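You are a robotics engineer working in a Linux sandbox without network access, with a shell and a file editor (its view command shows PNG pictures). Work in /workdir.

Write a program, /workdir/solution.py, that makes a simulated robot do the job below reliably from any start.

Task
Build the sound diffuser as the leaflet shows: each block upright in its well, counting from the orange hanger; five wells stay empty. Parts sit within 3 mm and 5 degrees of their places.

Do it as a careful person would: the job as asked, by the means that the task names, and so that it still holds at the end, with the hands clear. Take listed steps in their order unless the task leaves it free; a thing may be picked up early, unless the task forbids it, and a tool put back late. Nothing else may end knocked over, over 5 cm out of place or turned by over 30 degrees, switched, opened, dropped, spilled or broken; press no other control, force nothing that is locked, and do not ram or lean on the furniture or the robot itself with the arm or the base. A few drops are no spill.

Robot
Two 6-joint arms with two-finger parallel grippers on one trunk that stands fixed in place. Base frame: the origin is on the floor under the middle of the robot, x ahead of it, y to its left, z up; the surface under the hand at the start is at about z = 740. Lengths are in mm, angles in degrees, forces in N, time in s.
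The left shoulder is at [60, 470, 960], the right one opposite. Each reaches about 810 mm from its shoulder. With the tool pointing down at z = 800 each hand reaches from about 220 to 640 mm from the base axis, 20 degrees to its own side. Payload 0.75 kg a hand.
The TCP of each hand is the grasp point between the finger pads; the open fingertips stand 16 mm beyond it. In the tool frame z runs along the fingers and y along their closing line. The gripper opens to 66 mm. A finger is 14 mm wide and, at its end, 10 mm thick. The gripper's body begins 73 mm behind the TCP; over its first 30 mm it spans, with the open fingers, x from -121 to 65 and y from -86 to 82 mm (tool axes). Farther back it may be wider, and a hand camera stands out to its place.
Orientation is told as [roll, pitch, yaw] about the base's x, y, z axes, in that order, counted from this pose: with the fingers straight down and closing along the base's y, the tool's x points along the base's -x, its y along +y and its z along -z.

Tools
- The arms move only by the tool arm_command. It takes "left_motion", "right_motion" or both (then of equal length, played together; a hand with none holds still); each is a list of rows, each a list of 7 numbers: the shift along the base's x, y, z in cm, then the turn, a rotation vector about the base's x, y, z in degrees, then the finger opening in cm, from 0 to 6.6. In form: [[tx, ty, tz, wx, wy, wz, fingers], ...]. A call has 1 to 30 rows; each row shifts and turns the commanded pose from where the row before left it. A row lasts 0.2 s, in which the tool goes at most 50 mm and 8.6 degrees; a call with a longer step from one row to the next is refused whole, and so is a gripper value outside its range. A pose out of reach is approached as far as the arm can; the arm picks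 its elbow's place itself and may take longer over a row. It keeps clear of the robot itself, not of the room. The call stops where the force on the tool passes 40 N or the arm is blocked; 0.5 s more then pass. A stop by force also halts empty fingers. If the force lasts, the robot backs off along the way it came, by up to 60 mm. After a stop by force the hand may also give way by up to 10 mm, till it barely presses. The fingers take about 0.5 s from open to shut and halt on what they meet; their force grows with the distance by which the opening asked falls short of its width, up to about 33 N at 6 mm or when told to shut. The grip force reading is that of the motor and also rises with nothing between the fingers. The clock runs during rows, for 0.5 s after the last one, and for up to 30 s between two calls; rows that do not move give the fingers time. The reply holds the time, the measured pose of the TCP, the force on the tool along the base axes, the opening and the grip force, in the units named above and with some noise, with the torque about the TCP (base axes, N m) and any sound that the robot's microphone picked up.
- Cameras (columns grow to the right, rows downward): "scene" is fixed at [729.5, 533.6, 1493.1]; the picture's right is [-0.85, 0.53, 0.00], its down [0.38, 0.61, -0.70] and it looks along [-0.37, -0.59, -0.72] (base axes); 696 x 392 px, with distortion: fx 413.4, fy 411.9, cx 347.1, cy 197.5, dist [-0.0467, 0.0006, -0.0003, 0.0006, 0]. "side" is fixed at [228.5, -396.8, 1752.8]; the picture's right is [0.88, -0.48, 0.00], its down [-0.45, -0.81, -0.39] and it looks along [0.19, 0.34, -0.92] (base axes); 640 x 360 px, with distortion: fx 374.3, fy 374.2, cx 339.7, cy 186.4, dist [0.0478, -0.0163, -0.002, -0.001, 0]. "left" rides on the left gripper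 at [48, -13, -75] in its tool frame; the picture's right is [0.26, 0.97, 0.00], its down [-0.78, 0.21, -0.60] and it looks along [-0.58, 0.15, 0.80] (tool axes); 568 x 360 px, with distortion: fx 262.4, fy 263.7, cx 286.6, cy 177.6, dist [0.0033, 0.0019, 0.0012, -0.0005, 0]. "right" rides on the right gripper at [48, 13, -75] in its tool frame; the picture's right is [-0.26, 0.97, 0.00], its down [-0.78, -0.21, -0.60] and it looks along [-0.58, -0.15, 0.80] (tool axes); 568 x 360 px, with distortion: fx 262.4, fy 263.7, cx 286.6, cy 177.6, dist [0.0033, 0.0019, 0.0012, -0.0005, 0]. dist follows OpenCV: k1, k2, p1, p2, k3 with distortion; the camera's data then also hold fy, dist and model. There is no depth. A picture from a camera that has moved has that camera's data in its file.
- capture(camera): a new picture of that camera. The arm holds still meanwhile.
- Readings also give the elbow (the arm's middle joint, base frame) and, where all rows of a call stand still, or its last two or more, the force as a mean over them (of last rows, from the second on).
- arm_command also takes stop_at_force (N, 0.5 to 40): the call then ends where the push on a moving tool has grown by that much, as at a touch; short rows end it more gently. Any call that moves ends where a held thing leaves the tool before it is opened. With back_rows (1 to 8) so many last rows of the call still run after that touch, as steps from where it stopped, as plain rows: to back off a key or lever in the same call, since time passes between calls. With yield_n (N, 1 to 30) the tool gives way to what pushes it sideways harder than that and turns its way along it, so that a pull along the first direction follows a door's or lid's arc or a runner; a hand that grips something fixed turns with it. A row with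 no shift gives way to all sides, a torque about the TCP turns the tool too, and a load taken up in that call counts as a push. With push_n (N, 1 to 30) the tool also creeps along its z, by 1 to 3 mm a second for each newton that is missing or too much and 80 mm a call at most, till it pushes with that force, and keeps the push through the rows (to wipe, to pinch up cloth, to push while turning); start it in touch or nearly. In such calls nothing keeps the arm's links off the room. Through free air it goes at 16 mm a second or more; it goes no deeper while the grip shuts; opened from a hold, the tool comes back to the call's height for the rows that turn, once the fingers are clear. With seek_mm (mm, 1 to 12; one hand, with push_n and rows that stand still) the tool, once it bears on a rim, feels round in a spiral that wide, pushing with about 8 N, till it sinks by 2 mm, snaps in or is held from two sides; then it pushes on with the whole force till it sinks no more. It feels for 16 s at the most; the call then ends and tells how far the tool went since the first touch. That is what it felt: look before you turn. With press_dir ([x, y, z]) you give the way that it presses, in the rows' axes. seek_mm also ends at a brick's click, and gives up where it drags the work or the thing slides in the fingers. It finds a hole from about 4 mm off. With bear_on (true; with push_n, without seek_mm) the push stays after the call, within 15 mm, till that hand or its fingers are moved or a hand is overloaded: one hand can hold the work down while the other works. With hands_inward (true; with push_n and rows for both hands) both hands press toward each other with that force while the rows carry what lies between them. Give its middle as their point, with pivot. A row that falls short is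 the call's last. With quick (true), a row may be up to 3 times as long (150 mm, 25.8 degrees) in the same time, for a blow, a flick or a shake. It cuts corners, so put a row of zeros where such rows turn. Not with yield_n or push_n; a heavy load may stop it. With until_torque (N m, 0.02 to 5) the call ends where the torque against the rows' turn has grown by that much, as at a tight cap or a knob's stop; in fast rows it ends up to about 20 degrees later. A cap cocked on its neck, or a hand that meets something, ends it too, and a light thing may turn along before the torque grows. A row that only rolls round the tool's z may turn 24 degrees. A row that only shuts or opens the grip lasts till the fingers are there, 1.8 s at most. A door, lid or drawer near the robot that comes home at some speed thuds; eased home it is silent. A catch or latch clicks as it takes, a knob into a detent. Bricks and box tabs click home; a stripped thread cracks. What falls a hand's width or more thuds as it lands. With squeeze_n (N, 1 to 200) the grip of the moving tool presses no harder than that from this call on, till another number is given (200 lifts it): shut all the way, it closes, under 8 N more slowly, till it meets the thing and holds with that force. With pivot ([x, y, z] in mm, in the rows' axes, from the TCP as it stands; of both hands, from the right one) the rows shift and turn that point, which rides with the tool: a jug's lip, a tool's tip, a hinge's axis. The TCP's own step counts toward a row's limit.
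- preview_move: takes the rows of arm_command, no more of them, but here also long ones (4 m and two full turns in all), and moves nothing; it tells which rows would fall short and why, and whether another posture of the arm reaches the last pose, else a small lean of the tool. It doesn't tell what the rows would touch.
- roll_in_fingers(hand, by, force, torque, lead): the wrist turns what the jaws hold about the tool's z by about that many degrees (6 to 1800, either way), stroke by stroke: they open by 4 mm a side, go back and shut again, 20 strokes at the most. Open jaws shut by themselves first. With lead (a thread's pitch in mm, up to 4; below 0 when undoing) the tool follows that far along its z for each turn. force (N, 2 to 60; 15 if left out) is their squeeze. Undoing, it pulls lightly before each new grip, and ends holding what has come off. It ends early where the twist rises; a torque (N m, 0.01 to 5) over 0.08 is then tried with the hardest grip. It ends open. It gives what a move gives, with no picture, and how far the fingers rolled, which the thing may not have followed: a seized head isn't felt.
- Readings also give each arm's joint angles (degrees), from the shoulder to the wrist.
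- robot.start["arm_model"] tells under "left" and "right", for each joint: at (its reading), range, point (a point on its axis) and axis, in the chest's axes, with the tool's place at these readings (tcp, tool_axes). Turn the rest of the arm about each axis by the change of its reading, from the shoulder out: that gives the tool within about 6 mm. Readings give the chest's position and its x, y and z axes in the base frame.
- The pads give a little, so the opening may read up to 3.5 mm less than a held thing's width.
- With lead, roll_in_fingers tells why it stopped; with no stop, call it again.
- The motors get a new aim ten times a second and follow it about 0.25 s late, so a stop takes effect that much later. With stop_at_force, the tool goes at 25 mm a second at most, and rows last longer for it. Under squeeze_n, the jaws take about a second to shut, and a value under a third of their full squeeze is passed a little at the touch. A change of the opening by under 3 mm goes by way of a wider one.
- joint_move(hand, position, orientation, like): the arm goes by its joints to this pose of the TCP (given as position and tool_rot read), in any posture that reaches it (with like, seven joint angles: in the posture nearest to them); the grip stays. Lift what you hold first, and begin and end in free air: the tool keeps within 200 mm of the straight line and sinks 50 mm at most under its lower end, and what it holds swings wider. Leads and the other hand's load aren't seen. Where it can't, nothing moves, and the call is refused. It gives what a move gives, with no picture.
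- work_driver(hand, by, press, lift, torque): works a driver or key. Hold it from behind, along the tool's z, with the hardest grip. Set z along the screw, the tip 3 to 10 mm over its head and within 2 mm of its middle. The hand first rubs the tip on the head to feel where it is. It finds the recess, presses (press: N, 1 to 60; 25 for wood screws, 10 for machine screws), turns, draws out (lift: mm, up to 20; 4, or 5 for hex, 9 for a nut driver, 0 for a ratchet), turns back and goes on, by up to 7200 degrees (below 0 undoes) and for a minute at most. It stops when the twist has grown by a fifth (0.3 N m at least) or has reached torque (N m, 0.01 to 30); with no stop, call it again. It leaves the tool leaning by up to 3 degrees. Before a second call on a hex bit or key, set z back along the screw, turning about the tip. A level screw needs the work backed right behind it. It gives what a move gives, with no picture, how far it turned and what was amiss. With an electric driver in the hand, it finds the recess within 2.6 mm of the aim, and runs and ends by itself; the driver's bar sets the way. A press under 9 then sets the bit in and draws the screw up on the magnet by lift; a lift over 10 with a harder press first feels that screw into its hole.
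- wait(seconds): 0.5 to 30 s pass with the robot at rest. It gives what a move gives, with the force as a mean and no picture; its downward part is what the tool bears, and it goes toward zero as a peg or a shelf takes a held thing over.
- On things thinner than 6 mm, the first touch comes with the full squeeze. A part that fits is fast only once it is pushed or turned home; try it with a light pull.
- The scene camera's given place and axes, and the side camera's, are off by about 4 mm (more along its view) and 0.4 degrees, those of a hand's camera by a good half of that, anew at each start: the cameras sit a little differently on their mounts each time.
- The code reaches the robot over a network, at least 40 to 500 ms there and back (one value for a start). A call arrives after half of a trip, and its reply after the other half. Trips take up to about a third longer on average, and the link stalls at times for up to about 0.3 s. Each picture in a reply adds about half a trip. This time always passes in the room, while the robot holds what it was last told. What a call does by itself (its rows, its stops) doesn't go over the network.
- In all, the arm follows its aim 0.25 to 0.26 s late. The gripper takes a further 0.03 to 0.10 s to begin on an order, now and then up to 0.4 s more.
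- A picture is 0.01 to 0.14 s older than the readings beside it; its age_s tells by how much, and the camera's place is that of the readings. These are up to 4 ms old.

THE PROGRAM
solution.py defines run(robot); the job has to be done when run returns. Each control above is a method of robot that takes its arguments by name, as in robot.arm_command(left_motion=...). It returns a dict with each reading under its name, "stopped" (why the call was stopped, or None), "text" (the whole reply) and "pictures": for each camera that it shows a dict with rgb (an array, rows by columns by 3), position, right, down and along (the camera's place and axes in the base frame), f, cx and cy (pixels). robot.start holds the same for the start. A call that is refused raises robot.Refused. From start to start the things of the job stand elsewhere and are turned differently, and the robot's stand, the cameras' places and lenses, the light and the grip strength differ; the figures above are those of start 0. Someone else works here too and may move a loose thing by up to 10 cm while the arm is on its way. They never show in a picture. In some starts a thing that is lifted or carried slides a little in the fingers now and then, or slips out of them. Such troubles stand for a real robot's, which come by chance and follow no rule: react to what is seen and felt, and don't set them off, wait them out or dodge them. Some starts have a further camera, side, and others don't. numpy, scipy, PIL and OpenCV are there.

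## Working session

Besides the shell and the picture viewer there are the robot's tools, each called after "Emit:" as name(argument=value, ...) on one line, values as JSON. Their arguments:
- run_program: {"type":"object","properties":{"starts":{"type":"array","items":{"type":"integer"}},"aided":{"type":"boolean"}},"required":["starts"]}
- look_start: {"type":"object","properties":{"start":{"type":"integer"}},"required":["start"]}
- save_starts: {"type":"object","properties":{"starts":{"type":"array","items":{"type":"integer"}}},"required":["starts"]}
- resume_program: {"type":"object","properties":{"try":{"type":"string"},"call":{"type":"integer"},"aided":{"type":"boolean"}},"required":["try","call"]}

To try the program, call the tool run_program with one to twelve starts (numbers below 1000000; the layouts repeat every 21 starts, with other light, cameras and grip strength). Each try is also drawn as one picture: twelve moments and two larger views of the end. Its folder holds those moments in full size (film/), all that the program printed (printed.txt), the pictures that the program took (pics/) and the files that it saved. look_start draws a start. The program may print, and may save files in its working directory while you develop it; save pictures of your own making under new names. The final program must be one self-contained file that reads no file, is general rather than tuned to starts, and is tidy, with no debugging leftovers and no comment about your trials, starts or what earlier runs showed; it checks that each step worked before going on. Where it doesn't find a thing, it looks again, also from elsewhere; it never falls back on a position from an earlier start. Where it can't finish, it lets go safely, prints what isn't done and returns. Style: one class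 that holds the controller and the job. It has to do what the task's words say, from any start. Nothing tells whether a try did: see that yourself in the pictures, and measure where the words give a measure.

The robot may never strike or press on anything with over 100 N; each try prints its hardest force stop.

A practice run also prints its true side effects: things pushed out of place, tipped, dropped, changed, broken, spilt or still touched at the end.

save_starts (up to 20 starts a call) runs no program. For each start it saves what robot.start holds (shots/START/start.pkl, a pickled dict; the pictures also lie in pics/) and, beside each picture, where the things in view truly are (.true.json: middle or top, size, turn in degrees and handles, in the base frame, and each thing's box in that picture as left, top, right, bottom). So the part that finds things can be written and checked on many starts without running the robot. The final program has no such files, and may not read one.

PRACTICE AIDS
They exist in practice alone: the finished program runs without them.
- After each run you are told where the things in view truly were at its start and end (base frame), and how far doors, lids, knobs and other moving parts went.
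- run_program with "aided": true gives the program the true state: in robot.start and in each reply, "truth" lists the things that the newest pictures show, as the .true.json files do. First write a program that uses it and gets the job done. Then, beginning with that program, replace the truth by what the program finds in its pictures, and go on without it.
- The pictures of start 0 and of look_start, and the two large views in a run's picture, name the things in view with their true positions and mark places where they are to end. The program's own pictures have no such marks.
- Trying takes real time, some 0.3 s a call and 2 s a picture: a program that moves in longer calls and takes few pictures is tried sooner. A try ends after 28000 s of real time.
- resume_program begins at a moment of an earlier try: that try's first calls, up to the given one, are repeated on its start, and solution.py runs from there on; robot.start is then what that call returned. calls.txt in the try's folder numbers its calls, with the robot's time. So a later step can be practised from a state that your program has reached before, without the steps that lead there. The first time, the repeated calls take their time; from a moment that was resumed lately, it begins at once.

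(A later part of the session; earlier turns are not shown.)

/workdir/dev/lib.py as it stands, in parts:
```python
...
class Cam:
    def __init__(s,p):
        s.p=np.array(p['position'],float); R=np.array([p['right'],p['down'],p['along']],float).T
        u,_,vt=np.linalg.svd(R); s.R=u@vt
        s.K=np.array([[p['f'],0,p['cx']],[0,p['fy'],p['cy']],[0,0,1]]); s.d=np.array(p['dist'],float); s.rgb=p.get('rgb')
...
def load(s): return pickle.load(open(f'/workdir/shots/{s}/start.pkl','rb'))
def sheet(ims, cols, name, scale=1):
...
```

```bash
cd /workdir; cat dev/calfit.py; cat dev/calfit2.py; cat dev/tr1.py; cat dev/col.py
```

```text
from lib import *
from scipy.optimize import least_squares
np.set_printoptions(linewidth=200,suppress=True)
out=pickle.load(open('cal.pkl','rb'))
def axes(h,q):
    s=SG[h]; A=Rz(s*q[0]); B=A@Ry(q[1]); C=B@Ry(q[2]); D=C@Rz(s*q[3]); R=D@Ry(q[4])@Rz(s*q[5])
    e=SH[h]+B@[60,0,300]; w=e+C@[0,0,300]
    return np.array([[0,0,s],A[:,1],A[:,1],s*C[:,2],D[:,1],s*R[:,2]]),np.array([SH[h],SH[h],e,w,w,w]),R
def feats(h,q,p,sg):
    a,o,R=axes(h,q); J=np.r_[np.cross(a,p-o).T*np.pi/180,a.T]
    w=o[3]; ms=[(o[1]+o[2])/2,(o[2]+w)/2+(w-o[2])*.1,w+R@[-15,0,90]]; m=[.8,.75,.9]
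    tau=np.array([sum(m[k]*np.cross(ms[k]-o[j],[0,0,-9.8e-3])@a[j] for k in range(3) if k>=[0,0,1,2,2,2][j]) for j in range(6)])
    I=np.eye(3); Z=np.zeros((3,3))
    F={'off':J,'comp':(J*tau)[:,1:5],'mountp':np.r_[R,Z],'mountr':np.r_[Z,R],'base':np.r_[I,Z],'back':J*sg,'scale':J*(q-[45,35,60,0,70,45])/30}
    return F,tau
for key,rows in out.items():
    h=key[1]; rows=[r for r in rows if r['inl']>.68*r['nv']]; Y=[];Fs=[];Wt=[]
    prev=None
    for r in rows:
        q=q6(r['r'],h); qc=ik(h,*r['cmd']); r['dq']=qc-q
        F,tau=feats(h,q,r['read'][0],np.zeros(6)); r['tau']=tau
    dq=np.array([r['dq'] for r in rows]); tau=np.array([r['tau'] for r in rows]); sg=np.zeros_like(dq)
    for j in range(6):
        A=np.c_[tau[:,j],np.ones(len(tau))]; d=dq[:,j]-A@np.linalg.lstsq(A,dq[:,j],rcond=None)[0]; sg[:,j]=d/d.std()
    for r,s in zip(rows,sg):
        F,_=feats(h,q6(r['r'],h),r['read'][0],s); Fs.append(F); Y.append(np.r_[r['true'][0]-r['read'][0],lg(r['true'][1]@r['read'][1].T)])
    Y=np.array(Y); sc=np.array([.4]*3+[.08]*3); pri={'off':4,'comp':1,'mountp':3,'mountr':.3,'base':8,'back':.3,'scale':.3}
    print(key,len(rows))
    for use in(['off','mountp','mountr','base'],['off','comp','mountp','mountr','base'],['off','comp','mountp','mountr','base','back'],['off','comp','mountp','mountr','base','back','scale']):
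        A=np.array([np.concatenate([F[k] for k in use],1) for F in Fs]); P=np.concatenate([[pri[k]]*Fs[0][k].shape[1] for k in use])
        s=least_squares(lambda x:np.r_[((A@x-Y)/sc).ravel(),x/P],np.zeros(len(P)),loss='soft_l1'); res=A@s.x-Y
        print('  rms',np.sqrt((res**2).mean(0)).round(2))
        if len(use)==6:
            i=0
            for k in use: n=Fs[0][k].shape[1]; print('     ',k,s.x[i:i+n].round(2)); i+=n
exec(open('calfit.py').read().split('for key,rows')[0])
for key,rows in out.items():
    h=key[1]; good=[r for r in rows if r['inl']>.8*r['nv']]; Y=[];A=[]
    for r in good:
        F,_=feats(h,q6(r['r'],h),r['read'][0],np.zeros(6)); 
        A.append(np.c_[F['off'],F['comp'],F['mountp'],F['mountr'],F['base'],np.r_[r['true'][0]-[465,0,770],0,0,0]/100]); Y.append(np.r_[r['true'][0]-r['read'][0],lg(r['true'][1]@r['read'][1].T)])
    A=np.array(A);Y=np.array(Y);P=np.r_[[4]*6,[1]*4,[3]*3,[.3]*3,[8]*3,3]; sc=np.array([.4]*3+[.08]*3)
    s=least_squares(lambda x:np.r_[((A@x-Y)/sc).ravel(),x/P],np.zeros(len(P)),loss='soft_l1'); res=A@s.x-Y
    print(key,len(good),'scale %',s.x[-1].round(2),np.sqrt((res**2).mean(0)).round(2),s.x[:-1].round(1))
    if key==(0,'right'): print(res[:,2].round(1))
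for key,rows in out.items():
    h=key[1]; qc=np.array([ik(h,*r['cmd']) for r in rows]); q=np.array([q6(r['r'],h) for r in rows]); tau=np.array([feats(h,x,np.zeros(3),np.zeros(6))[1] for x in q])
    mv=np.diff(qc,axis=0); dq=(qc-q)[1:]; tau=tau[1:]; print(key)
    for j in range(6):
        k=abs(mv[:,j])>1.4; k[:21]&=abs(mv[:21,j])>8; sg=np.sign(mv[k,j]); A=np.c_[sg,tau[k,j],np.ones(k.sum())]; x=np.linalg.lstsq(A,dq[k,j],rcond=None)[0]
        print('  j',j,k.sum(),x.round(2),(dq[k,j]-A@x).std().round(2),'tau',tau[k,j].mean().round(2),tau[k,j].std().round(2),'mean',(dq[k,j]-sg*x[0]).mean().round(2))
h='right'
for r in out[0,h][22:]: print((ik(h,*r['cmd'])-q6(r['r'],h)).round(2),q6(r['r'],h),r['r'][h+'_force'])
from lib import *
import json
from scipy.ndimage import gaussian_filter
PITCH=42.2
def ortho(c,z,x0,x1,y0,y1,res,img):
    xs=np.arange(x0,x1,res); ys=np.arange(y0,y1,res); X,Y=np.meshgrid(xs,ys,indexing='ij')
    u=c.proj(np.dstack([X,Y,np.full(X.shape,z)])).astype(np.float32)
    return cv2.remap(img,u[...,0],u[...,1],cv2.INTER_LINEAR)
def tmpl(yaw,res):
    a=np.arange(-75,76)*res; X,Y=np.meshgrid(a,a,indexing='ij'); c,s=np.cos(np.radians(yaw)),np.sin(np.radians(yaw))
    u,v=c*X+s*Y,-s*X+c*Y
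    m=np.maximum(abs(u),abs(v)); d=np.minimum(abs(u%PITCH-PITCH/2),abs(v%PITCH-PITCH/2))
    T=(m<107)*(0.6+np.exp(-d**2/8))
    return T.astype(np.float32)
out={}
for s in range(40):
    d=load(s); res=[]
    for cam in('scene','side'):
        c=Cam(d['pictures'][cam]); O=ortho(c,770,150,800,-420,300,2,c.rgb.min(2).astype(np.float32))
        best=(-1,)
        for yaw in range(-45,45,2):
            m=cv2.matchTemplate(O,tmpl(yaw,2),cv2.TM_CCOEFF_NORMED); i,j=np.unravel_index(m.argmax(),m.shape)
            if m.max()>best[0]: best=(round(float(m.max()),2),150+(int(i)+75)*2,-420+(int(j)+75)*2,yaw)
        res.append(best)
    out[s]=max(res); print(s,res)
pickle.dump(out,open('trays.pkl','wb'))
from lib import *
import json
trays=pickle.load(open('trays.pkl','rb'))
S=600; out=np.full((S,S*2,3),255,np.uint8); ims=[]
for s in range(40):
    d=load(s); row=[]
    for cam in('right','left','scene','side'):
        c=Cam(d['pictures'][cam]); im=cv2.GaussianBlur(c.rgb.astype(np.float32),(0,0),.8)+3; l=np.log(im)
        a=l[...,0]-l[...,1]; b=l[...,2]-l[...,1]; gm=(a<-.04)&(b<-.05)&(l[...,1]>3.6)&(l[...,1]<5.3)
        ref=np.median(l[gm],0); row.append(np.exp(ref).round().astype(int).tolist())
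        if cam in('right','left') and gm.mean()>.08:
            l=l-ref; a=(l[...,0]-l[...,1])[::6,::6].ravel(); b=(l[...,2]-l[...,1])[::6,::6].ravel(); g=l[...,1][::6,::6].ravel(); col=c.rgb[::6,::6].reshape(-1,3)
            x=np.clip((a+1.2)*200,0,S-1).astype(int); y=np.clip((b+1.8)*200,0,S-1).astype(int); out[y,x]=col
            k=(abs(a-.1)<.5)&(abs(b)<.4); x=np.clip((a+.5)*500,0,S-1).astype(int)[k]; y=np.clip((1.5-g)*150,0,S-1).astype(int)[k]; out[y,S+x]=(255*(col[k]/255.)**.6)
    print(s,row)
for v in np.arange(-1,1.6,.5):
    out[::4,int((v+1.2)*200)]=0; cv2.putText(out,str(v),(int((v+1.2)*200),12),0,.4,(0,0,0))
for v in np.arange(-1.5,1.1,.5):
    out[int((v+1.8)*200),:S:4]=0; cv2.putText(out,str(v),(0,int((v+1.8)*200)),0,.4,(0,0,0))
for v in np.arange(-.4,.7,.2): out[::4,S+int((v+.5)*500)]=0; cv2.putText(out,'%.1f'%v,(S+int((v+.5)*500),12),0,.4,(0,0,0))
for v in np.arange(-2,1.5,.5): out[int((1.5-v)*150),S::4]=0; cv2.putText(out,str(v),(S,int((1.5-v)*150)),0,.4,(0,0,0))
sheet([out],1,'z.png',1.5)
```

View /workdir/start0/pics/000_scene.png

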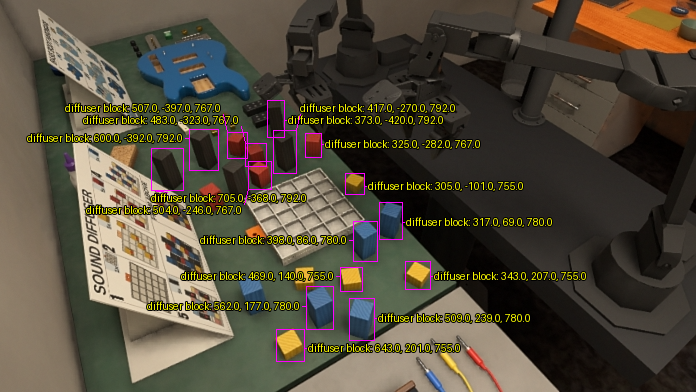

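```bash
cd /workdir/dev; cat > z.py <<'E'
from lib import *
d=load(0)
sheet([d['pictures'][c]['rgb'] for c in ('scene','side','left','right')],2,'z.png',1.4)
print([ (s,list(load(s)['pictures'])) for s in range(0,40,3)])
E
python z.py; ls ../runs/006_start0; head -c 1500 ../shots/0/pics/*scene.true.json
```

```text
[(0, ['scene', 'right', 'left', 'side']), (3, ['scene', 'right', 'left', 'side']), (6, ['scene', 'right', 'left', 'side']), (9, ['scene', 'right', 'left', 'side']), (12, ['scene', 'right', 'left', 'side']), (15, ['scene', 'right', 'left', 'side']), (18, ['scene', 'right', 'left', 'side']), (21, ['scene', 'right', 'left', 'side']), (24, ['scene', 'right', 'left', 'side']), (27, ['scene', 'right', 'left', 'side']), (30, ['scene', 'right', 'left', 'side']), (33, ['scene', 'right', 'left', 'side']), (36, ['scene', 'right', 'left', 'side']), (39, ['scene', 'right', 'left', 'side'])]
calls.txt
film
film.png
log.pkl
pics
printed.txt
solution.py
{"time_s": 0.0, "things": [{"name": "diffuser block", "centre": [398.0, 86.0, 780.0], "size": [38.0, 38.0, 80.0], "yaw": 3.0, "tilt": 0, "foot_top_z": [740.0, 820.0], "box": [353, 221, 377, 261]}, {"name": "diffuser block", "centre": [483.0, -323.0, 767.0], "size": [38.0, 38.0, 55.0], "yaw": 89.0, "tilt": 0, "foot_top_z": [740.0, 795.0], "box": [245, 143, 266, 166]}, {"name": "diffuser block", "centre": [705.0, -368.0, 792.0], "size": [38.0, 38.0, 105.0], "yaw": -60.0, "tilt": 0, "foot_top_z": [740.0, 845.0], "box": [151, 148, 183, 190]}, {"name": "diffuser block", "centre": [305.0, -101.0, 755.0], "size": [38.0, 38.0, 30.0], "yaw": -154.0, "tilt": 0, "foot_top_z": [740.0, 770.0], "box": [345, 173, 364, 194]}, {"name": "diffuser block", "centre": [343.0, 207.0, 755.0], "size": [38.0, 38.0, 30.0], "yaw": 22.0, "tilt": 0, "foot_top_z":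 [740.0, 770.0], "box": [405, 261, 430, 289]}, {"name": "diffuser block", "centre": [373.0, -420.0, 792.0], "size": [38.0, 38.0, 105.0], "yaw": 69.0, "tilt": 0, "foot_top_z": [740.0, 845.0], "box": [267, 100, 284, 137]}, {"name": "diffuser block", "centre": [317.0, 69.0, 780.0], "size": [38.0, 38.0, 80.0], "yaw": -147.0, "tilt": 0, "foot_top_z": [740.0, 820.0], "box": [379, 202, 402, 239]}, {"name": "diffuser block", "centre": [507.0, -397.0, 767.0], "size": [38.0, 38.0, 55.0], "yaw": 130.0, "tilt": 0, "foot_top_z": [740.0, 795.0], "box": [227, 132, 247, 158]}, {"name": "diffuser block", "centre": [417.0, -270.0, 792.0], "size": [38.0, 38.0, 105.0
```

View /workdir/dev/z.png

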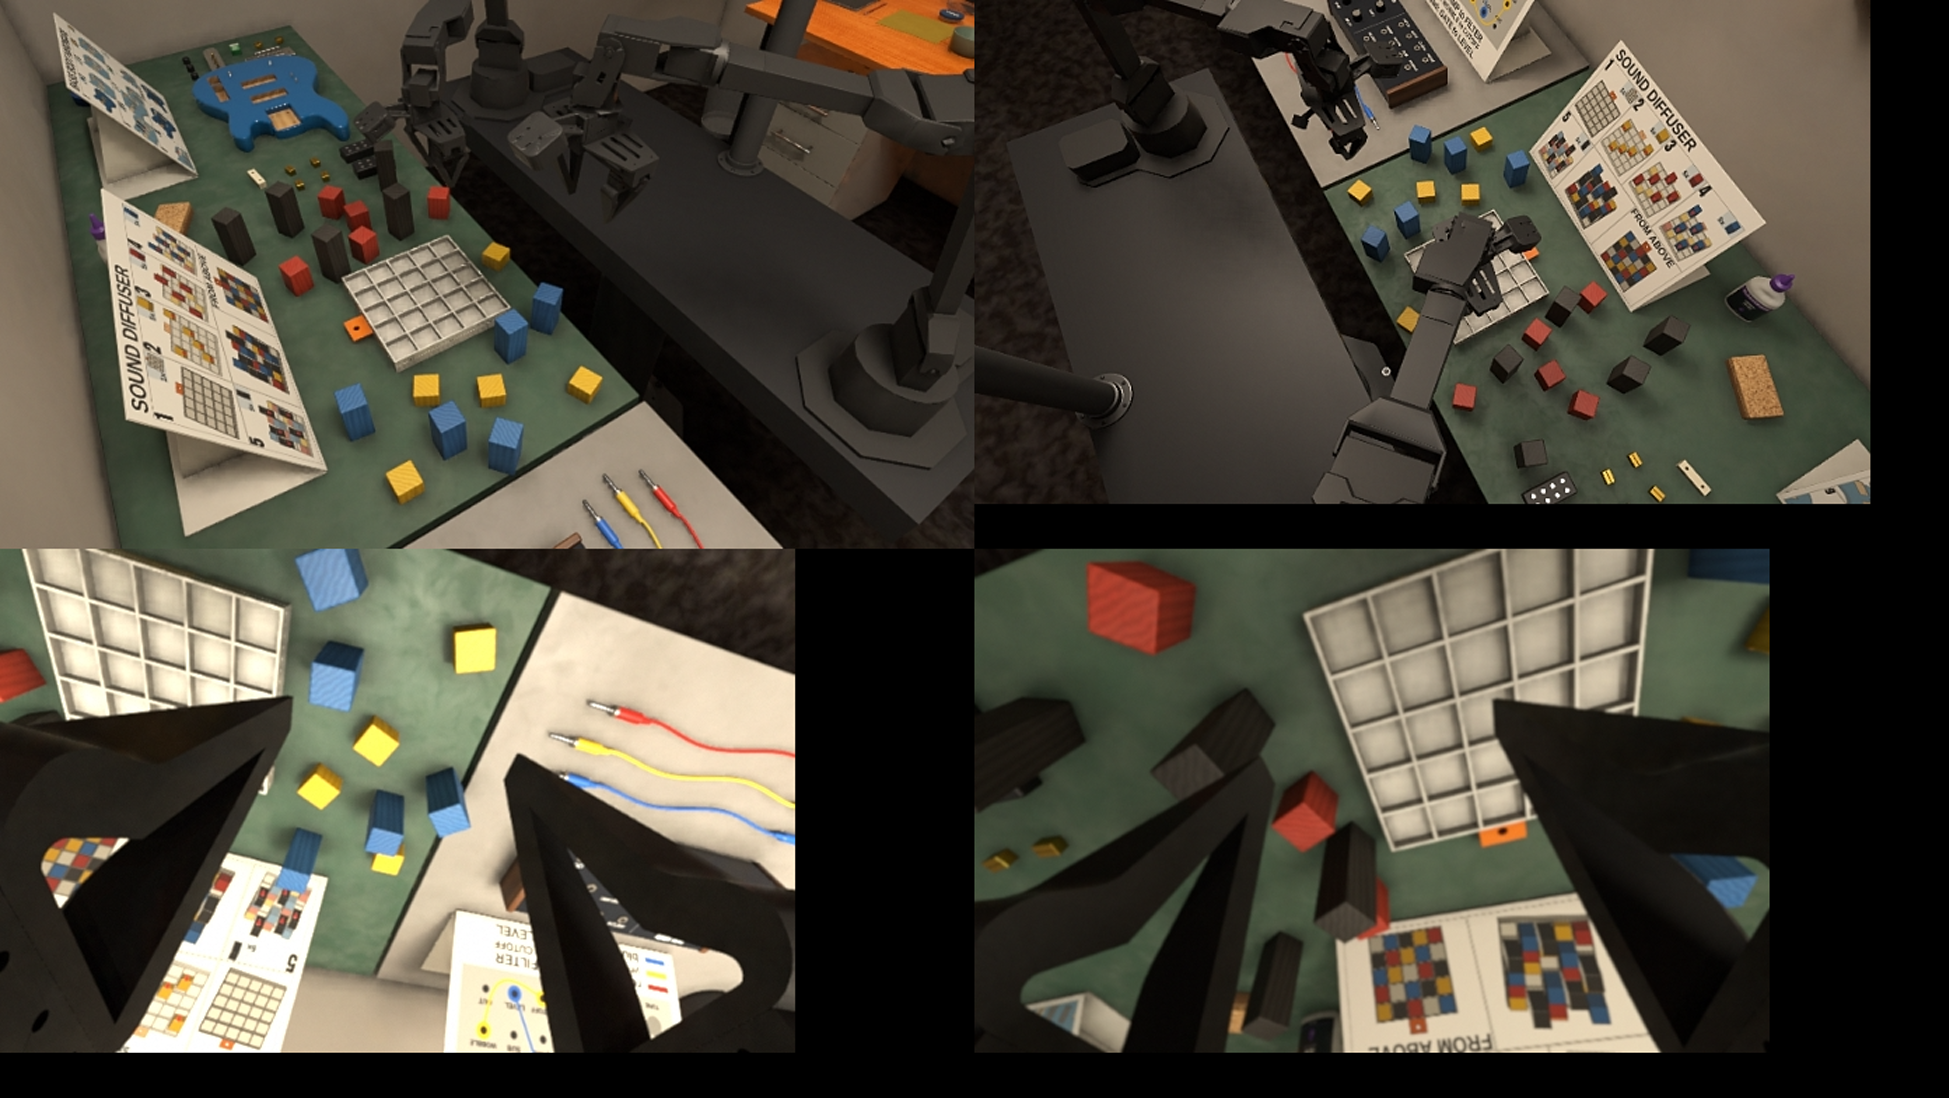

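```bash
mkdir -p /workdir/dev/src; cd /workdir/dev/src; cat > a_geometry.py <<'E'
"""Builds the sound diffuser: twenty blocks go upright into the wells of the frame, as the leaflet shows.

Each arm is calibrated on the frame's lattice with its own camera, so all places are known relative to the frame.
Lengths are in mm and angles in degrees; poses are 4 x 4 matrices.
"""
from itertools import product
from types import SimpleNamespace as Record

import cv2
import numpy as np
from scipy.ndimage import gaussian_filter1d
from scipy.optimize import least_squares
from scipy.spatial.transform import Rotation

# The job: colours in the leaflet's order, and its plan from above, the hanger's row first.
HEIGHT = {'yellow': 30.0, 'red': 55.0, 'blue': 80.0, 'black': 105.0}
WIDTH = 38.0
PITCH, WALL, DEPTH = 42.2, 3.0, 10.0
TABLE, RIM = 740.0, 770.0

# The robot.
SIDE = {'left': -1, 'right': 1}
UPPER_ARM, FOREARM, HAND = np.array([60.0, 0.0, 300.0]), 300.0, 199.7
REACH = 598.0
OPEN = 66.0
DOWN = np.diag([-1.0, 1.0, -1.0])
FINGER = np.array([(x, y, z) for z, xs, ys in ((16, (-5, 5), (0, 5)), (-35, (-18, 19), (0, 24)), (-55, (-20, 28), (0, 27)))
                   for x in xs for y in ys], float)
# Spread of an arm's errors: joint offsets, bending per N m, shoulder place, camera place and turn on its mount.
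ERROR_SPREAD = np.r_[[4.0] * 6, [0.6] * 4, [12.0] * 3, [3.0] * 3, [0.25] * 3]

MAT, OTHER, HIDDEN = 0, 5, 6
LABEL = {colour: index + 1 for index, colour in enumerate(HEIGHT)}


# ---------------------------------------------------------------------------------------------------- geometry

def spin(axis, angle):
    """Rotation matrices about a coordinate axis."""
    angle = np.radians(angle)
    i, j = (axis + 1) % 3, (axis + 2) % 3
    rot = np.zeros(np.shape(angle) + (3, 3))
    rot[..., axis, axis] = 1
    rot[..., i, i] = rot[..., j, j] = np.cos(angle)
    rot[..., j, i] = np.sin(angle)
    rot[..., i, j] = -np.sin(angle)
    return rot


def pose(place=(0, 0, 0), rot=np.eye(3)):
    out = np.zeros(np.broadcast_shapes(np.shape(place)[:-1], rot.shape[:-2]) + (4, 4))
    out[..., :3, :3], out[..., :3, 3], out[..., 3, 3] = rot, place, 1
    return out


def twist_pose(twist):
    """Pose from a shift and a rotation vector."""
    twist = np.asarray(twist, float)
    return pose(twist[..., :3], Rotation.from_rotvec(np.radians(twist[..., 3:])).as_matrix())


def pose_twist(frame):
    return np.concatenate([frame[..., :3, 3], np.degrees(Rotation.from_matrix(frame[..., :3, :3]).as_rotvec())], -1)


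def inv(frame):
    rot = np.swapaxes(frame[..., :3, :3], -1, -2)
    return pose(-(rot @ frame[..., :3, 3:])[..., 0], rot)


def carry(frame, points):
    return np.asarray(points, float) @ np.swapaxes(frame[..., :3, :3], -1, -2) + frame[..., None, :3, 3]


def raised(frame, height):
    return pose((0, 0, height)) @ frame


def tool_rot(yaw, tilt):
    """Fingers closing on a level line and leaning by tilt toward the heading yaw."""
    return spin(2, yaw) @ spin(1, -np.asarray(tilt, float)) @ DOWN


def heading(frame):
    return np.degrees(np.arctan2(frame[..., 1, 0], frame[..., 0, 0]))


def box_corners(half):
    return np.array(list(product((-1, 1), repeat=3))) * half


def half_size(colour):
    return np.array([WIDTH, WIDTH, HEIGHT[colour]]) / 2


# -------------------------------------------------------------------------------------------------- kinematics

def links(q):
    """Joint axes and joint places relative to the shoulder, and the tool's rotation."""
    waist = spin(2, q[..., 0])
    upper = waist @ spin(1, q[..., 1])
    fore = upper @ spin(1, q[..., 2])
    rolled = fore @ spin(2, q[..., 3])
    tool = rolled @ spin(1, q[..., 4]) @ spin(2, q[..., 5])
    elbow = upper @ UPPER_ARM
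    wrist = elbow + fore[..., 2] * FOREARM
    axes = np.stack([waist[..., 2], waist[..., 1], waist[..., 1], fore[..., 2], rolled[..., 1], tool[..., 2]], -2)
    return axes, np.stack([0 * elbow, 0 * elbow, elbow, wrist, wrist, wrist], -2), tool


def forward(shoulder, q):
    _, places, tool = links(q)
    return pose(shoulder + places[..., 5, :] + tool[..., 2] * HAND, tool)


def arm_angles(wrist):
    """Waist, shoulder and elbow angles for a place of the wrist relative to the shoulder, elbow up."""
    upper, kink = np.linalg.norm(UPPER_ARM), np.arctan2(UPPER_ARM[0], UPPER_ARM[2])
    bend = np.arccos(np.clip(((wrist ** 2).sum(-1) - upper ** 2 - FOREARM ** 2) / (2 * upper * FOREARM), -1, 1))
    lean = np.arctan2(np.hypot(wrist[..., 0], wrist[..., 1]), wrist[..., 2])
    lean = lean - np.arctan2(FOREARM * np.sin(bend), upper + FOREARM * np.cos(bend))
    return np.degrees(np.stack([np.arctan2(wrist[..., 1], wrist[..., 0]), lean - kink, bend + kink], -1))


def backward(shoulder, tool):
    q = arm_angles(tool[..., :3, 3] - tool[..., :3, 2] * HAND - shoulder)
    rest = np.swapaxes(spin(2, q[..., 0]) @ spin(1, q[..., 1] + q[..., 2]), -1, -2) @ tool[..., :3, :3]
    wrist = [np.arctan2(rest[..., 1, 2], rest[..., 0, 2]), np.arccos(np.clip(rest[..., 2, 2], -1, 1)),
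             np.arctan2(rest[..., 2, 1], -rest[..., 2, 0])]
    return np.concatenate([q, np.degrees(np.stack(wrist, -1))], -1)


def gravity(q, load=0.0):
    """Torque (N m) that the arm's weight and a load (kg) put on each joint."""
    axes, places, tool = links(q)
    elbow, wrist = places[..., 2, :], places[..., 3, :]
    masses = ((0.8, elbow / 2, 2), (0.75, 0.4 * elbow + 0.6 * wrist, 3), (0.9, wrist + tool @ [-15.0, 0, 90], 6),
              (np.asarray(load)[..., None], wrist + tool[..., 2] * HAND, 6))
    return sum(mass * (np.cross(centre[..., None, :] - places, [0, 0, -9.81e-3]) * axes).sum(-1) * (np.arange(6) < count)
               for mass, centre, count in masses)


def joint_errors(errors, q, load):
    return errors[:6] + np.r_[0, errors[6:10], 0] * gravity(q + errors[:6], load)


def correction(shoulder, errors, q, load):
    """What takes a pose as the motors read it to the true one."""
    return forward(shoulder + errors[10:13], q + joint_errors(errors, q, load)) @ inv(forward(shoulder, q))


def jacobian(shoulder, q, frame):
    """Twist of a frame that rides on the tool, in its own axes, for one degree of each joint."""
    axes, places, _ = links(q)
    rot = frame[:3, :3]
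    return np.r_[(np.radians(np.cross(axes, frame[:3, 3] - shoulder - places)) @ rot).T, (axes @ rot).T]
E
cat > b_vision.py <<'E'


# ------------------------------------------------------------------------------------------------------ vision

def camera_pose(picture):
    u, _, vt = np.linalg.svd(np.array([picture['right'], picture['down'], picture['along']], float).T)
    return pose(picture['position'], u @ vt)


def undistorted(picture):
    lens = np.array([[picture['f'], 0, picture['cx']], [0, picture.get('fy', picture['f']), picture['cy']], [0, 0, 1]])
    rgb = np.ascontiguousarray(picture['rgb'])
    maps = cv2.initUndistortRectifyMap(lens, np.array(picture.get('dist', [0] * 5), float), None, lens,
                                       rgb.shape[1::-1], cv2.CV_32FC1)
    return cv2.remap(rgb, *maps, cv2.INTER_CUBIC, borderMode=cv2.BORDER_REPLICATE), lens


def to_pixels(view, local):
    return local[..., :2] / np.maximum(local[..., 2:], 1.0) * np.diag(view.lens)[:2] + view.lens[:2, 2]


def project(view, points):
    return to_pixels(view, (points - view.pose[:3, 3]) @ view.pose[:3, :3])


def sample(image, pixels, outside=None):
    """Interpolated values of an image; with outside, the nearest values and that one beyond the border."""
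    flat = np.clip(pixels, -1e4, 1e4).reshape(-1, 2).astype(np.float32)
    padded = np.r_[flat, np.zeros((1024 - len(flat) % 1024, 2), np.float32)].reshape(-1, 1024, 2)
    if outside is None:
        values = cv2.remap(image, padded, None, cv2.INTER_LINEAR, borderMode=cv2.BORDER_REPLICATE)
    else:
        values = cv2.remap(image, padded, None, cv2.INTER_NEAREST, borderValue=outside)
    return values.reshape((-1,) + image.shape[2:])[:len(flat)].reshape(pixels.shape[:-1] + image.shape[2:])


def paint(image, view, points, value):
    """Fills the outline of a convex body."""
    hull = cv2.convexHull(np.round(np.clip(project(view, points), -2e4, 2e4) * 8).astype(np.int32))
    cv2.fillConvexPoly(image, hull, value, shift=3)


def log_colours(rgb):
    return np.log(cv2.GaussianBlur(rgb.astype(np.float32), (0, 0), 0.8) + 3)


def mat_samples(rgb):
    colours = log_colours(rgb)[::4, ::4].reshape(-1, 3)
    red, green, blue = colours.T
    return colours[(red < green - 0.04) & (blue < green - 0.05) & (green > 3.6) & (green < 5.3)]


def classify(rgb, mat):
    """Labels each pixel by its colour relative to that of the green mat."""
    colours = log_colours(rgb) - mat
    light = colours[..., 1]
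    red, blue = colours[..., 0] - light, colours[..., 2] - light
    labels = np.full(light.shape, OTHER, np.uint8)
    labels[(abs(red) < 0.13) & (abs(blue) < 0.15) & (light < 0.45)] = MAT
    labels[(light < -0.9) | ((red > 0.13) & (blue > -0.15) & (light < 0.05))] = LABEL['black']
    labels[(blue < -0.33) & (red > 0) & (red < 0.6)] = LABEL['yellow']
    labels[(red > 0.6) & (blue > -0.38)] = LABEL['red']
    labels[(blue > 0.25) & (blue > red + 0.2)] = LABEL['blue']
    return labels


def hidden_by(eye, points, blocks):
    """Which points lie behind one of the blocks."""
    hidden = np.zeros(len(points), bool)
    for block in blocks:
        back, half = inv(block.pose), half_size(block.colour) + 1.0
        start = carry(back, [eye])
        way = carry(back, points) - start + 1e-9
        near, far = (-np.sign(way) * half - start) / way, (np.sign(way) * half - start) / way
        hidden |= np.maximum(near.max(1), 0) < np.minimum(far.min(1), 1)
    return hidden


def lattice_edges(eye):
    """Points on the edges of the frame's walls that show from eye, their tangents and their ways toward the dark."""
    axis, line, face, cell, along, low = np.array(list(product(
        (0, 1), np.arange(-2.5, 3), (-1, 1), range(-2, 3), np.array([-0.28, 0, 0.28]) * PITCH, (0, 1)))).T
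    across, tangent = np.eye(3)[axis.astype(int)], np.eye(3)[1 - axis.astype(int)]
    points = across * (line * PITCH + face * WALL / 2)[:, None] + tangent * (cell * PITCH + along)[:, None]
    points[:, 2] = -DEPTH * low
    rise = (eye - points) * DEPTH / (eye - points)[:, 2:]
    out = (rise * across).sum(1) * face
    keep = (low == 0) | ((abs(line + 0.1 * face) < 2.5) & (out > 2.5) & (out < 35)
                         & (abs((rise * tangent).sum(1) + along) < 17))
    return points[keep], tangent[keep], (across * (face * (1 - 2 * low))[:, None])[keep], np.ones(keep.sum(), bool)


def block_edges(half, eye):
    """Points on a block's edges that show from eye, their tangents, their ways outward, and which are on the outline."""
    parts = []
    for axis, a, b in product(range(3), (-1, 1), (-1, 1)):
        i, j = (axis + 1) % 3, (axis + 2) % 3
        shown = [a * eye[i] > half[i], b * eye[j] > half[j]]
        if any(shown):
            along = np.linspace(3 - half[axis], half[axis] - 3, int(half[axis] / 2))[:, None]
            tangent, outward = np.eye(3)[axis], a * np.eye(3)[i] + b * np.eye(3)[j]
            if all(shown):
                way = a * np.eye(3)[i] - b * np.eye(3)[j]
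            else:
                way = outward
            parts.append(np.c_[outward * half + along * tangent, np.tile(np.r_[tangent, way, not all(shown)], (len(along), 1))])
    table = np.concatenate(parts)
    return table[:, :3], table[:, 3:6], table[:, 6:9], table[:, 9] > 0


def edge_sites(view, frame, edges, others):
    """Where a body's edges should be in a picture, leaving out those that are hidden."""
    points, tangents, ways, outline = edges(carry(inv(frame), [view.pose[:3, 3]])[0])
    world = carry(frame, points)
    pixels = project(view, world)
    tangent = project(view, carry(frame, points + 0.5 * tangents)) - pixels
    normal = tangent[:, ::-1] * [-1, 1] / (np.linalg.norm(tangent, axis=1, keepdims=True) + 1e-9)
    normal *= np.sign(((project(view, carry(frame, points + 0.5 * ways)) - pixels) * normal).sum(1, keepdims=True))
    keep = ((world - view.pose[:3, 3]) @ view.pose[:3, 2] > 15) & (sample(view.labels, pixels, HIDDEN) != HIDDEN)
    keep[keep] = ~hidden_by(view.pose[:3, 3], world[keep], others)
    return points[keep], pixels[keep], normal[keep], outline[keep]


def edge_offsets(image, pixels, normal, reach):
    """Offset and strength of the strongest edge across each site: a fall in a grey image, any step in a coloured one."""
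    steps = np.arange(-reach - 1, reach + 1.01, 0.5)
    grid = (pixels[:, None, None] + normal[:, None, None] * steps[:, None, None]
            + (normal[:, ::-1] * [-1, 1])[:, None, None] * np.arange(-2, 3)[:, None])
    slope = -2 * gaussian_filter1d(sample(image, grid).mean(2), 1.2, axis=1, order=1, mode='nearest')
    if slope.ndim == 3:
        slope = np.linalg.norm(slope, axis=2)
    best, rows = slope[:, 2:-2].argmax(1) + 2, np.arange(len(slope))
    before, peak, after = slope[rows, best - 1], slope[rows, best], slope[rows, best + 1]
    offset = steps[best] + 0.5 * np.clip(0.5 * (before - after) / np.minimum(before - 2 * peak + after, -1e-6), -1, 1)
    return offset, peak * ((peak >= before) & (peak >= after))


def align(frame, spread, edges, views, stages, others):
    """Fits a body's pose to its edges in the views.

    spread is the doubt about frame along and about its own axes. Each stage is (one image per view, reach in pixels,
    strength of a clear edge). Bright things look a little larger than they are, so that is fitted as well.
    """
    prior, back, swell = np.diag(1 / np.r_[spread, 0.5] ** 2), inv(frame), 0.0
    fit = Record(pose=frame, cov=np.diag(np.square(spread)), shown=0, matched=0)
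    for images, reach, clear in stages:
        sites, fit.shown, fit.matched = [], 0, 0
        for view, image in zip(views, images):
            points, pixels, normal, outline = edge_sites(view, fit.pose, edges, others)
            use = outline | (image.ndim == 3)
            if use.any():
                offset, strength = edge_offsets(image, pixels[use], normal[use], reach)
                sites.append((view, points[use], normal[use], (pixels[use] * normal[use]).sum(1) + offset,
                              np.minimum(strength / clear, 1) * (strength > clear / 4), outline[use]))
        if not sites:
            return fit
        weight, outline = (np.concatenate([site[k] for site in sites]) for k in (4, 5))
        for _ in range(4):
            frames = fit.pose @ twist_pose(np.r_[np.zeros((1, 6)), 0.01 * np.eye(6)])
            gaps = np.concatenate([found - (project(view, carry(frames, points)) * normal).sum(-1)
                                   for view, points, normal, found, _, _ in sites], 1)
            gap, slope = gaps[0] - swell * outline, np.c_[(gaps[0] - gaps[1:]).T / 0.01, outline]
            trust = weight / (1 + (4 * gap / reach) ** 2) / 0.6 ** 2
            cov = np.linalg.inv(slope.T @ (slope * trust[:, None]) + prior)
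            step = cov @ (slope.T @ (trust * gap) - prior @ np.r_[pose_twist(back @ fit.pose), swell])
            fit.pose, fit.cov, swell = fit.pose @ twist_pose(step[:6]), cov[:6, :6], swell + step[6]
        fit.shown, fit.matched = len(gap), int(((abs(gap) < 0.8) & (weight > 0)).sum())
    return fit


def frame_from_above(view):
    """Best match of the empty frame in a fixed camera's picture: score and pose."""
    cell, span = 2.0, 75
    xs, ys = np.arange(150, 820, cell), np.arange(-450, 450, cell)
    plan = sample(view.rgb.min(2).astype(np.float32), project(view, np.dstack([*np.meshgrid(xs, ys, indexing='ij'),
                                                                              np.full((len(xs), len(ys)), RIM)])))
    grid = np.dstack(np.meshgrid(*[np.arange(-span, span + 1) * cell] * 2, indexing='ij'))
    best = (-1.0, None)
    for yaw in np.arange(-44, 46, 2.0):
        local = grid @ spin(2, yaw)[:2, :2]
        off_wall = abs(local % PITCH - PITCH / 2).min(2)
        template = (abs(local).max(2) < 2.5 * PITCH + WALL / 2) * (0.6 + np.exp(-off_wall ** 2 / 8))
        _, score, _, (j, i) = cv2.minMaxLoc(cv2.matchTemplate(plan, template.astype(np.float32), cv2.TM_CCOEFF_NORMED))
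        if score > best[0]:
            best = (score, pose((xs[i + span], ys[j + span], RIM), spin(2, yaw)))
    return best


def search_lattice(view, frame, cov, rng):
    """Rough pose of the frame in a hand's picture, by a narrowing random search within the doubt cov."""
    grey = cv2.GaussianBlur(view.rgb.min(2).astype(np.float32), (0, 0), 1.5)
    ridges = (grey - cv2.GaussianBlur(grey, (0, 0), 6)) * (view.labels == OTHER)
    ridges[[0, -1]] = ridges[:, [0, -1]] = 0
    walls = PITCH * np.array([(line, cell + part)[::order] + (0,) for order, line, cell, part
                              in product((1, -1), np.arange(-2.5, 3), range(-2, 3), (-0.2, 0.2))])
    root, eye = np.linalg.cholesky(cov), inv(view.pose)
    best = np.zeros((1, 6))
    for scale, count, keep in ((1.2, 6000, 40), (0.25, 100, 15), (0.12, 150, 5), (0.05, 150, 1)):
        tries = (best[:, None] + scale * rng.normal(size=(len(best), count, 6))).reshape(-1, 6)
        score = sample(ridges, to_pixels(view, carry(eye @ frame @ twist_pose(tries @ root.T), walls))).sum(1)
        best = tries[np.argsort(0.01 * score.max() * (tries ** 2).sum(1) - score)[:keep]]
    found = frame @ twist_pose(best[0] @ root.T)
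    shifts = found @ pose(PITCH * np.array(list(product((0, -1, 1), (0, -1, 1), (0,))), float))
    wells = PITCH * np.array(list(product(range(-2, 3), range(-2, 3), (0,))), float)
    labels = sample(view.labels, to_pixels(view, carry(eye @ shifts, wells)), HIDDEN)
    return shifts[np.argmax((labels == OTHER).sum(1) - 3 * (labels == MAT).sum(1) - 1.5 * (np.arange(9) > 0))]
E
cat > c_class.py <<'E'


# --------------------------------------------------------------------------------------------------- the robot

class DiffuserBuilder:
    """Controls both arms and does the job."""

    def __init__(self, robot):
        self.robot = robot
        self.rng = np.random.default_rng(0)
        self.frame = None
        self.blocks = []
        self.mat_colours = {}
        self.arms = {}
        for name, side in SIDE.items():
            arm = self.arms[name] = Record(
                name=name, side=side, errors=np.zeros(len(ERROR_SPREAD)), error_cov=np.diag(ERROR_SPREAD ** 2),
                sightings=[], held=None, opening=OPEN, command=None, goal=None, drag=np.zeros(6),
                servo=np.array([[0, 0.3, 0], [-0.14, 0.8, 0], [-0.21, 0.7, 0], [-0.5, 0.25, 0], [-0.5, 0.35, 0], [0, 0.45, 0]]))
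            self.note(arm, robot.start)
            arm.shoulder = np.array([60.0, -470.0 * side, 960.0])
            arm.mount = inv(arm.read) @ camera_pose(robot.start['pictures'][name])
        for name, picture in robot.start['pictures'].items():
            self.mat_colours[name] = [mat_samples(picture['rgb'])]

    # ------------------------------------------------------------------------------------------------ moving

    def note(self, arm, reply):
        """Keeps an arm's readings."""
        rot = Rotation.from_euler('xyz', reply[arm.name + '_tool_rot'], degrees=True).as_matrix() @ DOWN
        arm.read = pose(reply[arm.name + '_position'], rot)
        arm.q = np.delete(np.array(reply[arm.name + '_joint angles'], float), 2) * [arm.side, 1, 1, arm.side, 1, arm.side]
        arm.gap = reply[arm.name + '_finger_gap']
        arm.force = np.array(reply[arm.name + '_force'])
        arm.stopped = reply.get('stopped')

    @staticmethod
    def load(arm):
        return 0.0 if arm.held is None else 0.6e-6 * WIDTH ** 2 * HEIGHT[arm.held.colour]

    def tool(self, arm):
        """The tool's true pose."""
        return correction(arm.shoulder, arm.errors, arm.q, self.load(arm)) @ arm.read

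    def joints_for(self, arm, tool):
        """The readings at which the tool truly has these poses."""
        true = backward(arm.shoulder + arm.errors[10:13], tool)
        return true - joint_errors(arm.errors, true - arm.errors[:6], self.load(arm))

    def reachable(self, arm, tool):
        wrist = tool[..., :3, 3] - tool[..., :3, 2] * HAND - arm.shoulder - arm.errors[10:13]
        q = self.joints_for(arm, tool)
        return ((np.linalg.norm(wrist, axis=-1) < REACH) & (np.hypot(wrist[..., 0], wrist[..., 1]) > 170)
                & (q > [-100, -60, 24, -110, 18, -165]).all(-1) & (q < [100, 66, 150, 110, 120, 165]).all(-1))

    def orders_for(self, arm, q, drag):
        """The joint orders that hold the soft joints at q against gravity and friction."""
        return q + arm.servo[:, 0] * gravity(q, self.load(arm)) + arm.servo[:, 1] * drag + arm.servo[:, 2]

    def send(self, arm, commands, **options):
        """Plays commanded poses, one a row, splitting steps that are too long."""
        rows = []
        for command in commands:
            turn = pose_twist(command @ inv(arm.command))[3:]
            shift = command[:3, 3] - arm.command[:3, 3]
            count = int(max(np.linalg.norm(shift) / 48, np.linalg.norm(turn) / 8.3)) + 1
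            rows += [[*(shift / 10 / count).tolist(), *(turn / count).tolist(), arm.opening / 10]] * count
            arm.command = command
        for first in range(0, len(rows), 30):
            self.note(arm, self.robot.arm_command(**{arm.name + '_motion': rows[first:first + 30]}, **options))
            if arm.stopped:
                break

    def follow(self, arm, path, **options):
        """Moves through joint readings, leading each joint by its friction."""
        orders = []
        for q in path:
            step = q - arm.goal
            arm.drag = np.where(abs(step) > 0.004, np.sign(step), arm.drag)
            arm.goal = q
            orders.append(self.orders_for(arm, q, arm.drag))
        arm.orders = orders[-1]
        self.send(arm, forward(arm.shoulder, np.array(orders)), **options)

    def jump(self, arm, q):
        """Goes by the joints to q, which makes the commanded pose known."""
        arm.goal, arm.drag = q, np.zeros(6)
        arm.command = forward(arm.shoulder, self.orders_for(arm, q, arm.drag))
        turn = Rotation.from_matrix(arm.command[:3, :3] @ DOWN).as_euler('xyz', degrees=True)
        like = np.insert(q * [arm.side, 1, 1, arm.side, 1, arm.side], 2, 0)
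        self.note(arm, self.robot.joint_move(hand=arm.name, position=arm.command[:3, 3].tolist(),
                                             orientation=turn.tolist(), like=like.tolist()))

    def travel(self, arm, tool, floor=885.0):
        """Swings to a pose in free air, with the hand and its load above floor on the way."""
        ends = np.array([arm.goal, self.joints_for(arm, tool)])
        wrists = links(ends)[1][:, 3]
        ends = np.c_[ends[:, 0], np.hypot(wrists[:, 0], wrists[:, 1]), wrists[:, 2], ends[:, 3:]]
        count = int((abs(ends[1] - ends[0]) / [3.2, 32, 32, 5.5, 5.5, 5.5]).max() * 1.3) + 3
        share = (1 - np.cos(np.pi * np.arange(1, count + 1) / count)) / 2
        way = ends[0] + share[:, None] * (ends[1] - ends[0])
        body = self.body(arm, arm.opening, arm.held)
        for _ in range(3):
            way[:-1, 1] = np.minimum(way[:-1, 1], np.sqrt(REACH ** 2 - way[:-1, 2] ** 2))
            wrists = np.c_[way[:, 1] * np.cos(np.radians(way[:, 0])), way[:, 1] * np.sin(np.radians(way[:, 0])), way[:, 2]]
            path = np.c_[arm_angles(wrists), way[:, 3:]]
            tools = correction(arm.shoulder, arm.errors, path, 0.0) @ forward(arm.shoulder, path)
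            way[:-1, 2] += np.maximum(floor - carry(tools, body)[:-1, :, 2].min(1), 0)
        self.follow(arm, path)

    def body(self, arm, opening, held=None):
        """Points on the hand, in the tool's frame."""
        parts = [(FINGER + [0, opening / 2, 0]) * [1, side, 1] for side in (-1, 1)]
        return np.concatenate(parts)

    def park(self, arm):
        target = pose((300, -440 * arm.side, 1050), tool_rot(0, 0))
        if arm.command is None:
            self.jump(arm, self.joints_for(arm, target))
        else:
            self.travel(arm, target)

    # ------------------------------------------------------------------------------------------------ looking

    def picture(self, name):
        """A new labelled picture, with the best known pose of its camera."""
        picture = self.robot.capture(camera=name)['pictures'][name]
        rgb, lens = undistorted(picture)
        view = Record(name=name, rgb=rgb, lens=lens, read=camera_pose(picture), pose=camera_pose(picture))
        if len(self.mat_colours[name]) < 8:
            self.mat_colours[name].append(mat_samples(rgb))
        view.labels = classify(rgb, np.median(np.concatenate(self.mat_colours[name]), 0))
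        if name in self.arms:
            arm = self.arms[name]
            view.q, view.load = arm.q, self.load(arm)
            view.pose = self.camera(arm, arm.errors, view)
            tool, mask = view.pose @ inv(self.mount(arm)), np.zeros(rgb.shape[:2], np.uint8)
            for side in (-1, 1):
                paint(mask, view, carry(tool, (FINGER + [0, arm.gap / 2, 0]) * [1, side, 1]), 1)
            margin = 9 if len(arm.sightings) > 5 else 25
            view.labels[cv2.dilate(mask, np.ones((margin, margin), np.uint8)) > 0] = HIDDEN
        view.labels[:3] = view.labels[-3:] = view.labels[:, :3] = view.labels[:, -3:] = HIDDEN
        return view

    @staticmethod
    def mount(arm):
        return arm.mount @ twist_pose(arm.errors[13:])

    @staticmethod
    def camera(arm, errors, view):
        return correction(arm.shoulder, errors, view.q, view.load) @ view.read @ twist_pose(errors[13:])

    def look_at(self, arm, target, yaw, tilt, height):
        """A picture with the target above the fingertips, from the given height of the TCP or as near as the arm gets."""
        tool = pose((0, 0, height), tool_rot(yaw, tilt))
        eye = tool @ self.mount(arm)
        sight = eye[:3, :3] @ [0, -0.3, 1]
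        tool[:2, 3] = target[:2] - eye[:2, 3] - sight[:2] * (target[2] - eye[2, 3]) / sight[2]
        home = arm.shoulder[:2] + [260, 120 * arm.side] + tool[:2, 2] * HAND
        for _ in range(40):
            if self.reachable(arm, tool):
                self.travel(arm, tool)
                return self.picture(arm.name)
            tool[:2, 3] += 0.04 * (home - tool[:2, 3])
        return None

    def sight_frame(self, arm, view):
        """Finds the lattice in a hand's picture and refines the arm's errors and the view's pose with it."""
        nudges = arm.errors + 0.01 * np.eye(len(arm.errors))
        slope = np.array([pose_twist(inv(self.frame) @ self.camera(arm, errors, view) @ inv(view.pose) @ self.frame)
                          for errors in nudges]).T / 0.01
        steps = jacobian(arm.shoulder, view.q, self.frame)
        noise = 0.03 ** 2 * steps @ steps.T + np.diag([0.1] * 3 + [0.02] * 3) ** 2
        doubt = slope @ arm.error_cov @ slope.T + noise
        start, spread = self.frame, [2.0] * 3 + [0.7] * 3
        if np.sqrt(np.diag(doubt)[:3].max()) > 1.2:
            start, spread = search_lattice(view, self.frame, 2 * doubt, self.rng), [8.0] * 3 + [4.0] * 3
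        grey = [view.rgb.mean(2, dtype=np.float32)]
        fit = align(start, spread, lattice_edges, [view], [(grey, reach, 15) for reach in (4, 2.5, 1.5, 1.5)], self.blocks)
        miss = pose_twist(inv(self.frame) @ fit.pose)
        view.fit = (fit.matched, fit.shown, miss, float(np.sqrt(miss @ np.linalg.solve(doubt + fit.cov, miss))))
        if fit.matched < max(60, 0.55 * fit.shown) or miss @ np.linalg.solve(doubt + fit.cov, miss) > 8 ** 2:
            return False
        seen = inv(view.pose) @ fit.pose
        arm.sightings.append((view.q, view.load, view.read, seen, np.linalg.inv(np.linalg.cholesky(fit.cov + noise))))
        self.solve_errors(arm)
        view.pose = self.camera(arm, arm.errors, view)
        miss = noise @ np.linalg.solve(noise + fit.cov, pose_twist(inv(self.frame) @ view.pose @ seen))
        view.pose = self.frame @ inv(twist_pose(miss)) @ inv(self.frame) @ view.pose
        return True

    def solve_errors(self, arm):
        q, load, read, seen, weight = (np.array(column) for column in zip(*arm.sightings))
        views = Record(q=q, load=load, read=read)

        def misses(errors):
            miss = pose_twist(inv(self.frame) @ self.camera(arm, errors, views) @ seen)
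            return np.r_[(weight @ miss[..., None]).ravel(), errors / ERROR_SPREAD]

        best = least_squares(misses, arm.errors, x_scale=ERROR_SPREAD, loss='soft_l1' if len(q) > 3 else 'linear',
                             f_scale=2, ftol=1e-4)
        arm.errors, arm.error_cov = best.x, np.linalg.inv(best.jac.T @ best.jac)
E
cd ..; cat > build.py <<'E'
import glob
src=''.join(open(f).read() for f in sorted(glob.glob('/workdir/dev/src/*.py')))
open('/workdir/dev/core.py','w').write(src)
E
python build.py
cat > /workdir/solution.py <<'E'
import os
os.environ['OMP_NUM_THREADS']=os.environ['OPENBLAS_NUM_THREADS']='1'
import sys, time, pickle
sys.path.insert(0,'/workdir/dev')
from core import *
np.set_printoptions(linewidth=200,suppress=True,precision=2)
def run(robot):
    b=DiffuserBuilder(robot); views=[]; servo=[]; t0=time.time()
    f0=b.follow
    def follow(arm,path,**o):
        q0=arm.q.copy(); f0(arm,path,**o); servo.append((arm.name,q0,arm.goal,arm.drag,arm.orders,arm.q,backward(arm.shoulder,arm.read),len(path),arm.force))
        if arm.stopped: print('STOP',arm.stopped)
    b.follow=follow
    for arm in b.arms.values(): b.park(arm)
    fixed=[b.picture(n) for n in robot.start['pictures'] if n not in SIDE]; views+=fixed
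    sc,b.frame=max((frame_from_above(v) for v in fixed),key=lambda x:x[0]); print(sc,b.frame[:3,3],heading(b.frame))
    c=b.frame[:3,3]
    for arm in b.arms.values():
        s=arm.side
        for yaw,tilt,z in [(45,0,1000),(45,-18,990),(0,0,960),(-30,10,930),(0,30,915),(20,-10,910),(45,35,950),(45,15,905),(90,30,915),(90,0,960),(120,0,920),(70,-10,905)]:
            v=b.look_at(arm,c,yaw*s,tilt,z)
            if v is None: print('no view',yaw,tilt); continue
            ok=b.sight_frame(arm,v); v.tag='cal'; v.ok=ok; views.append(v); print(arm.name,yaw,tilt,ok,v.fit[:2],v.fit[2],round(v.fit[3],1),round(time.time()-t0))
        print(arm.errors,'\n',np.sqrt(np.diag(arm.error_cov)))
        for x,y,yaw,tilt,z in [(330,60,20,-15,1030),(350,300,-10,-15,1030),(480,250,40,-10,1050),(620,330,0,0,1030),(640,130,20,5,1030),(520,280,-50,0,1000)]:
            v=b.look_at(arm,np.array([x,c[1]*.5-s*y,760.]),yaw*s,tilt,z)
            if v is None: print('no view',x,y); continue
            v.tag='survey'; v.ok=b.sight_frame(arm,v); views.append(v); print(arm.name,x,y,v.ok,v.fit[:2],v.fit[2],round(v.fit[3],1))
        b.travel(arm,pose((430,-s*130,930),tool_rot(0,20))); rng=np.random.default_rng(1)
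        for k in range(14):
            d=rng.normal(size=6)*(1.5 if k%2==0 else .25); n=8 if k%2==0 else 4
            b.follow(arm,arm.goal+d*((1-np.cos(np.pi*np.arange(1,n+1)/n))/2)[:,None])
        b.park(arm)
    print('time',time.time()-t0,time.process_time())
    pickle.dump(dict(views=views,servo=servo,arms=b.arms,frame=b.frame,start=robot.start['left_position'],mat=b.mat_colours),open('log.pkl','wb'))
E
python -c "import core"
```

```text
(no output)
```

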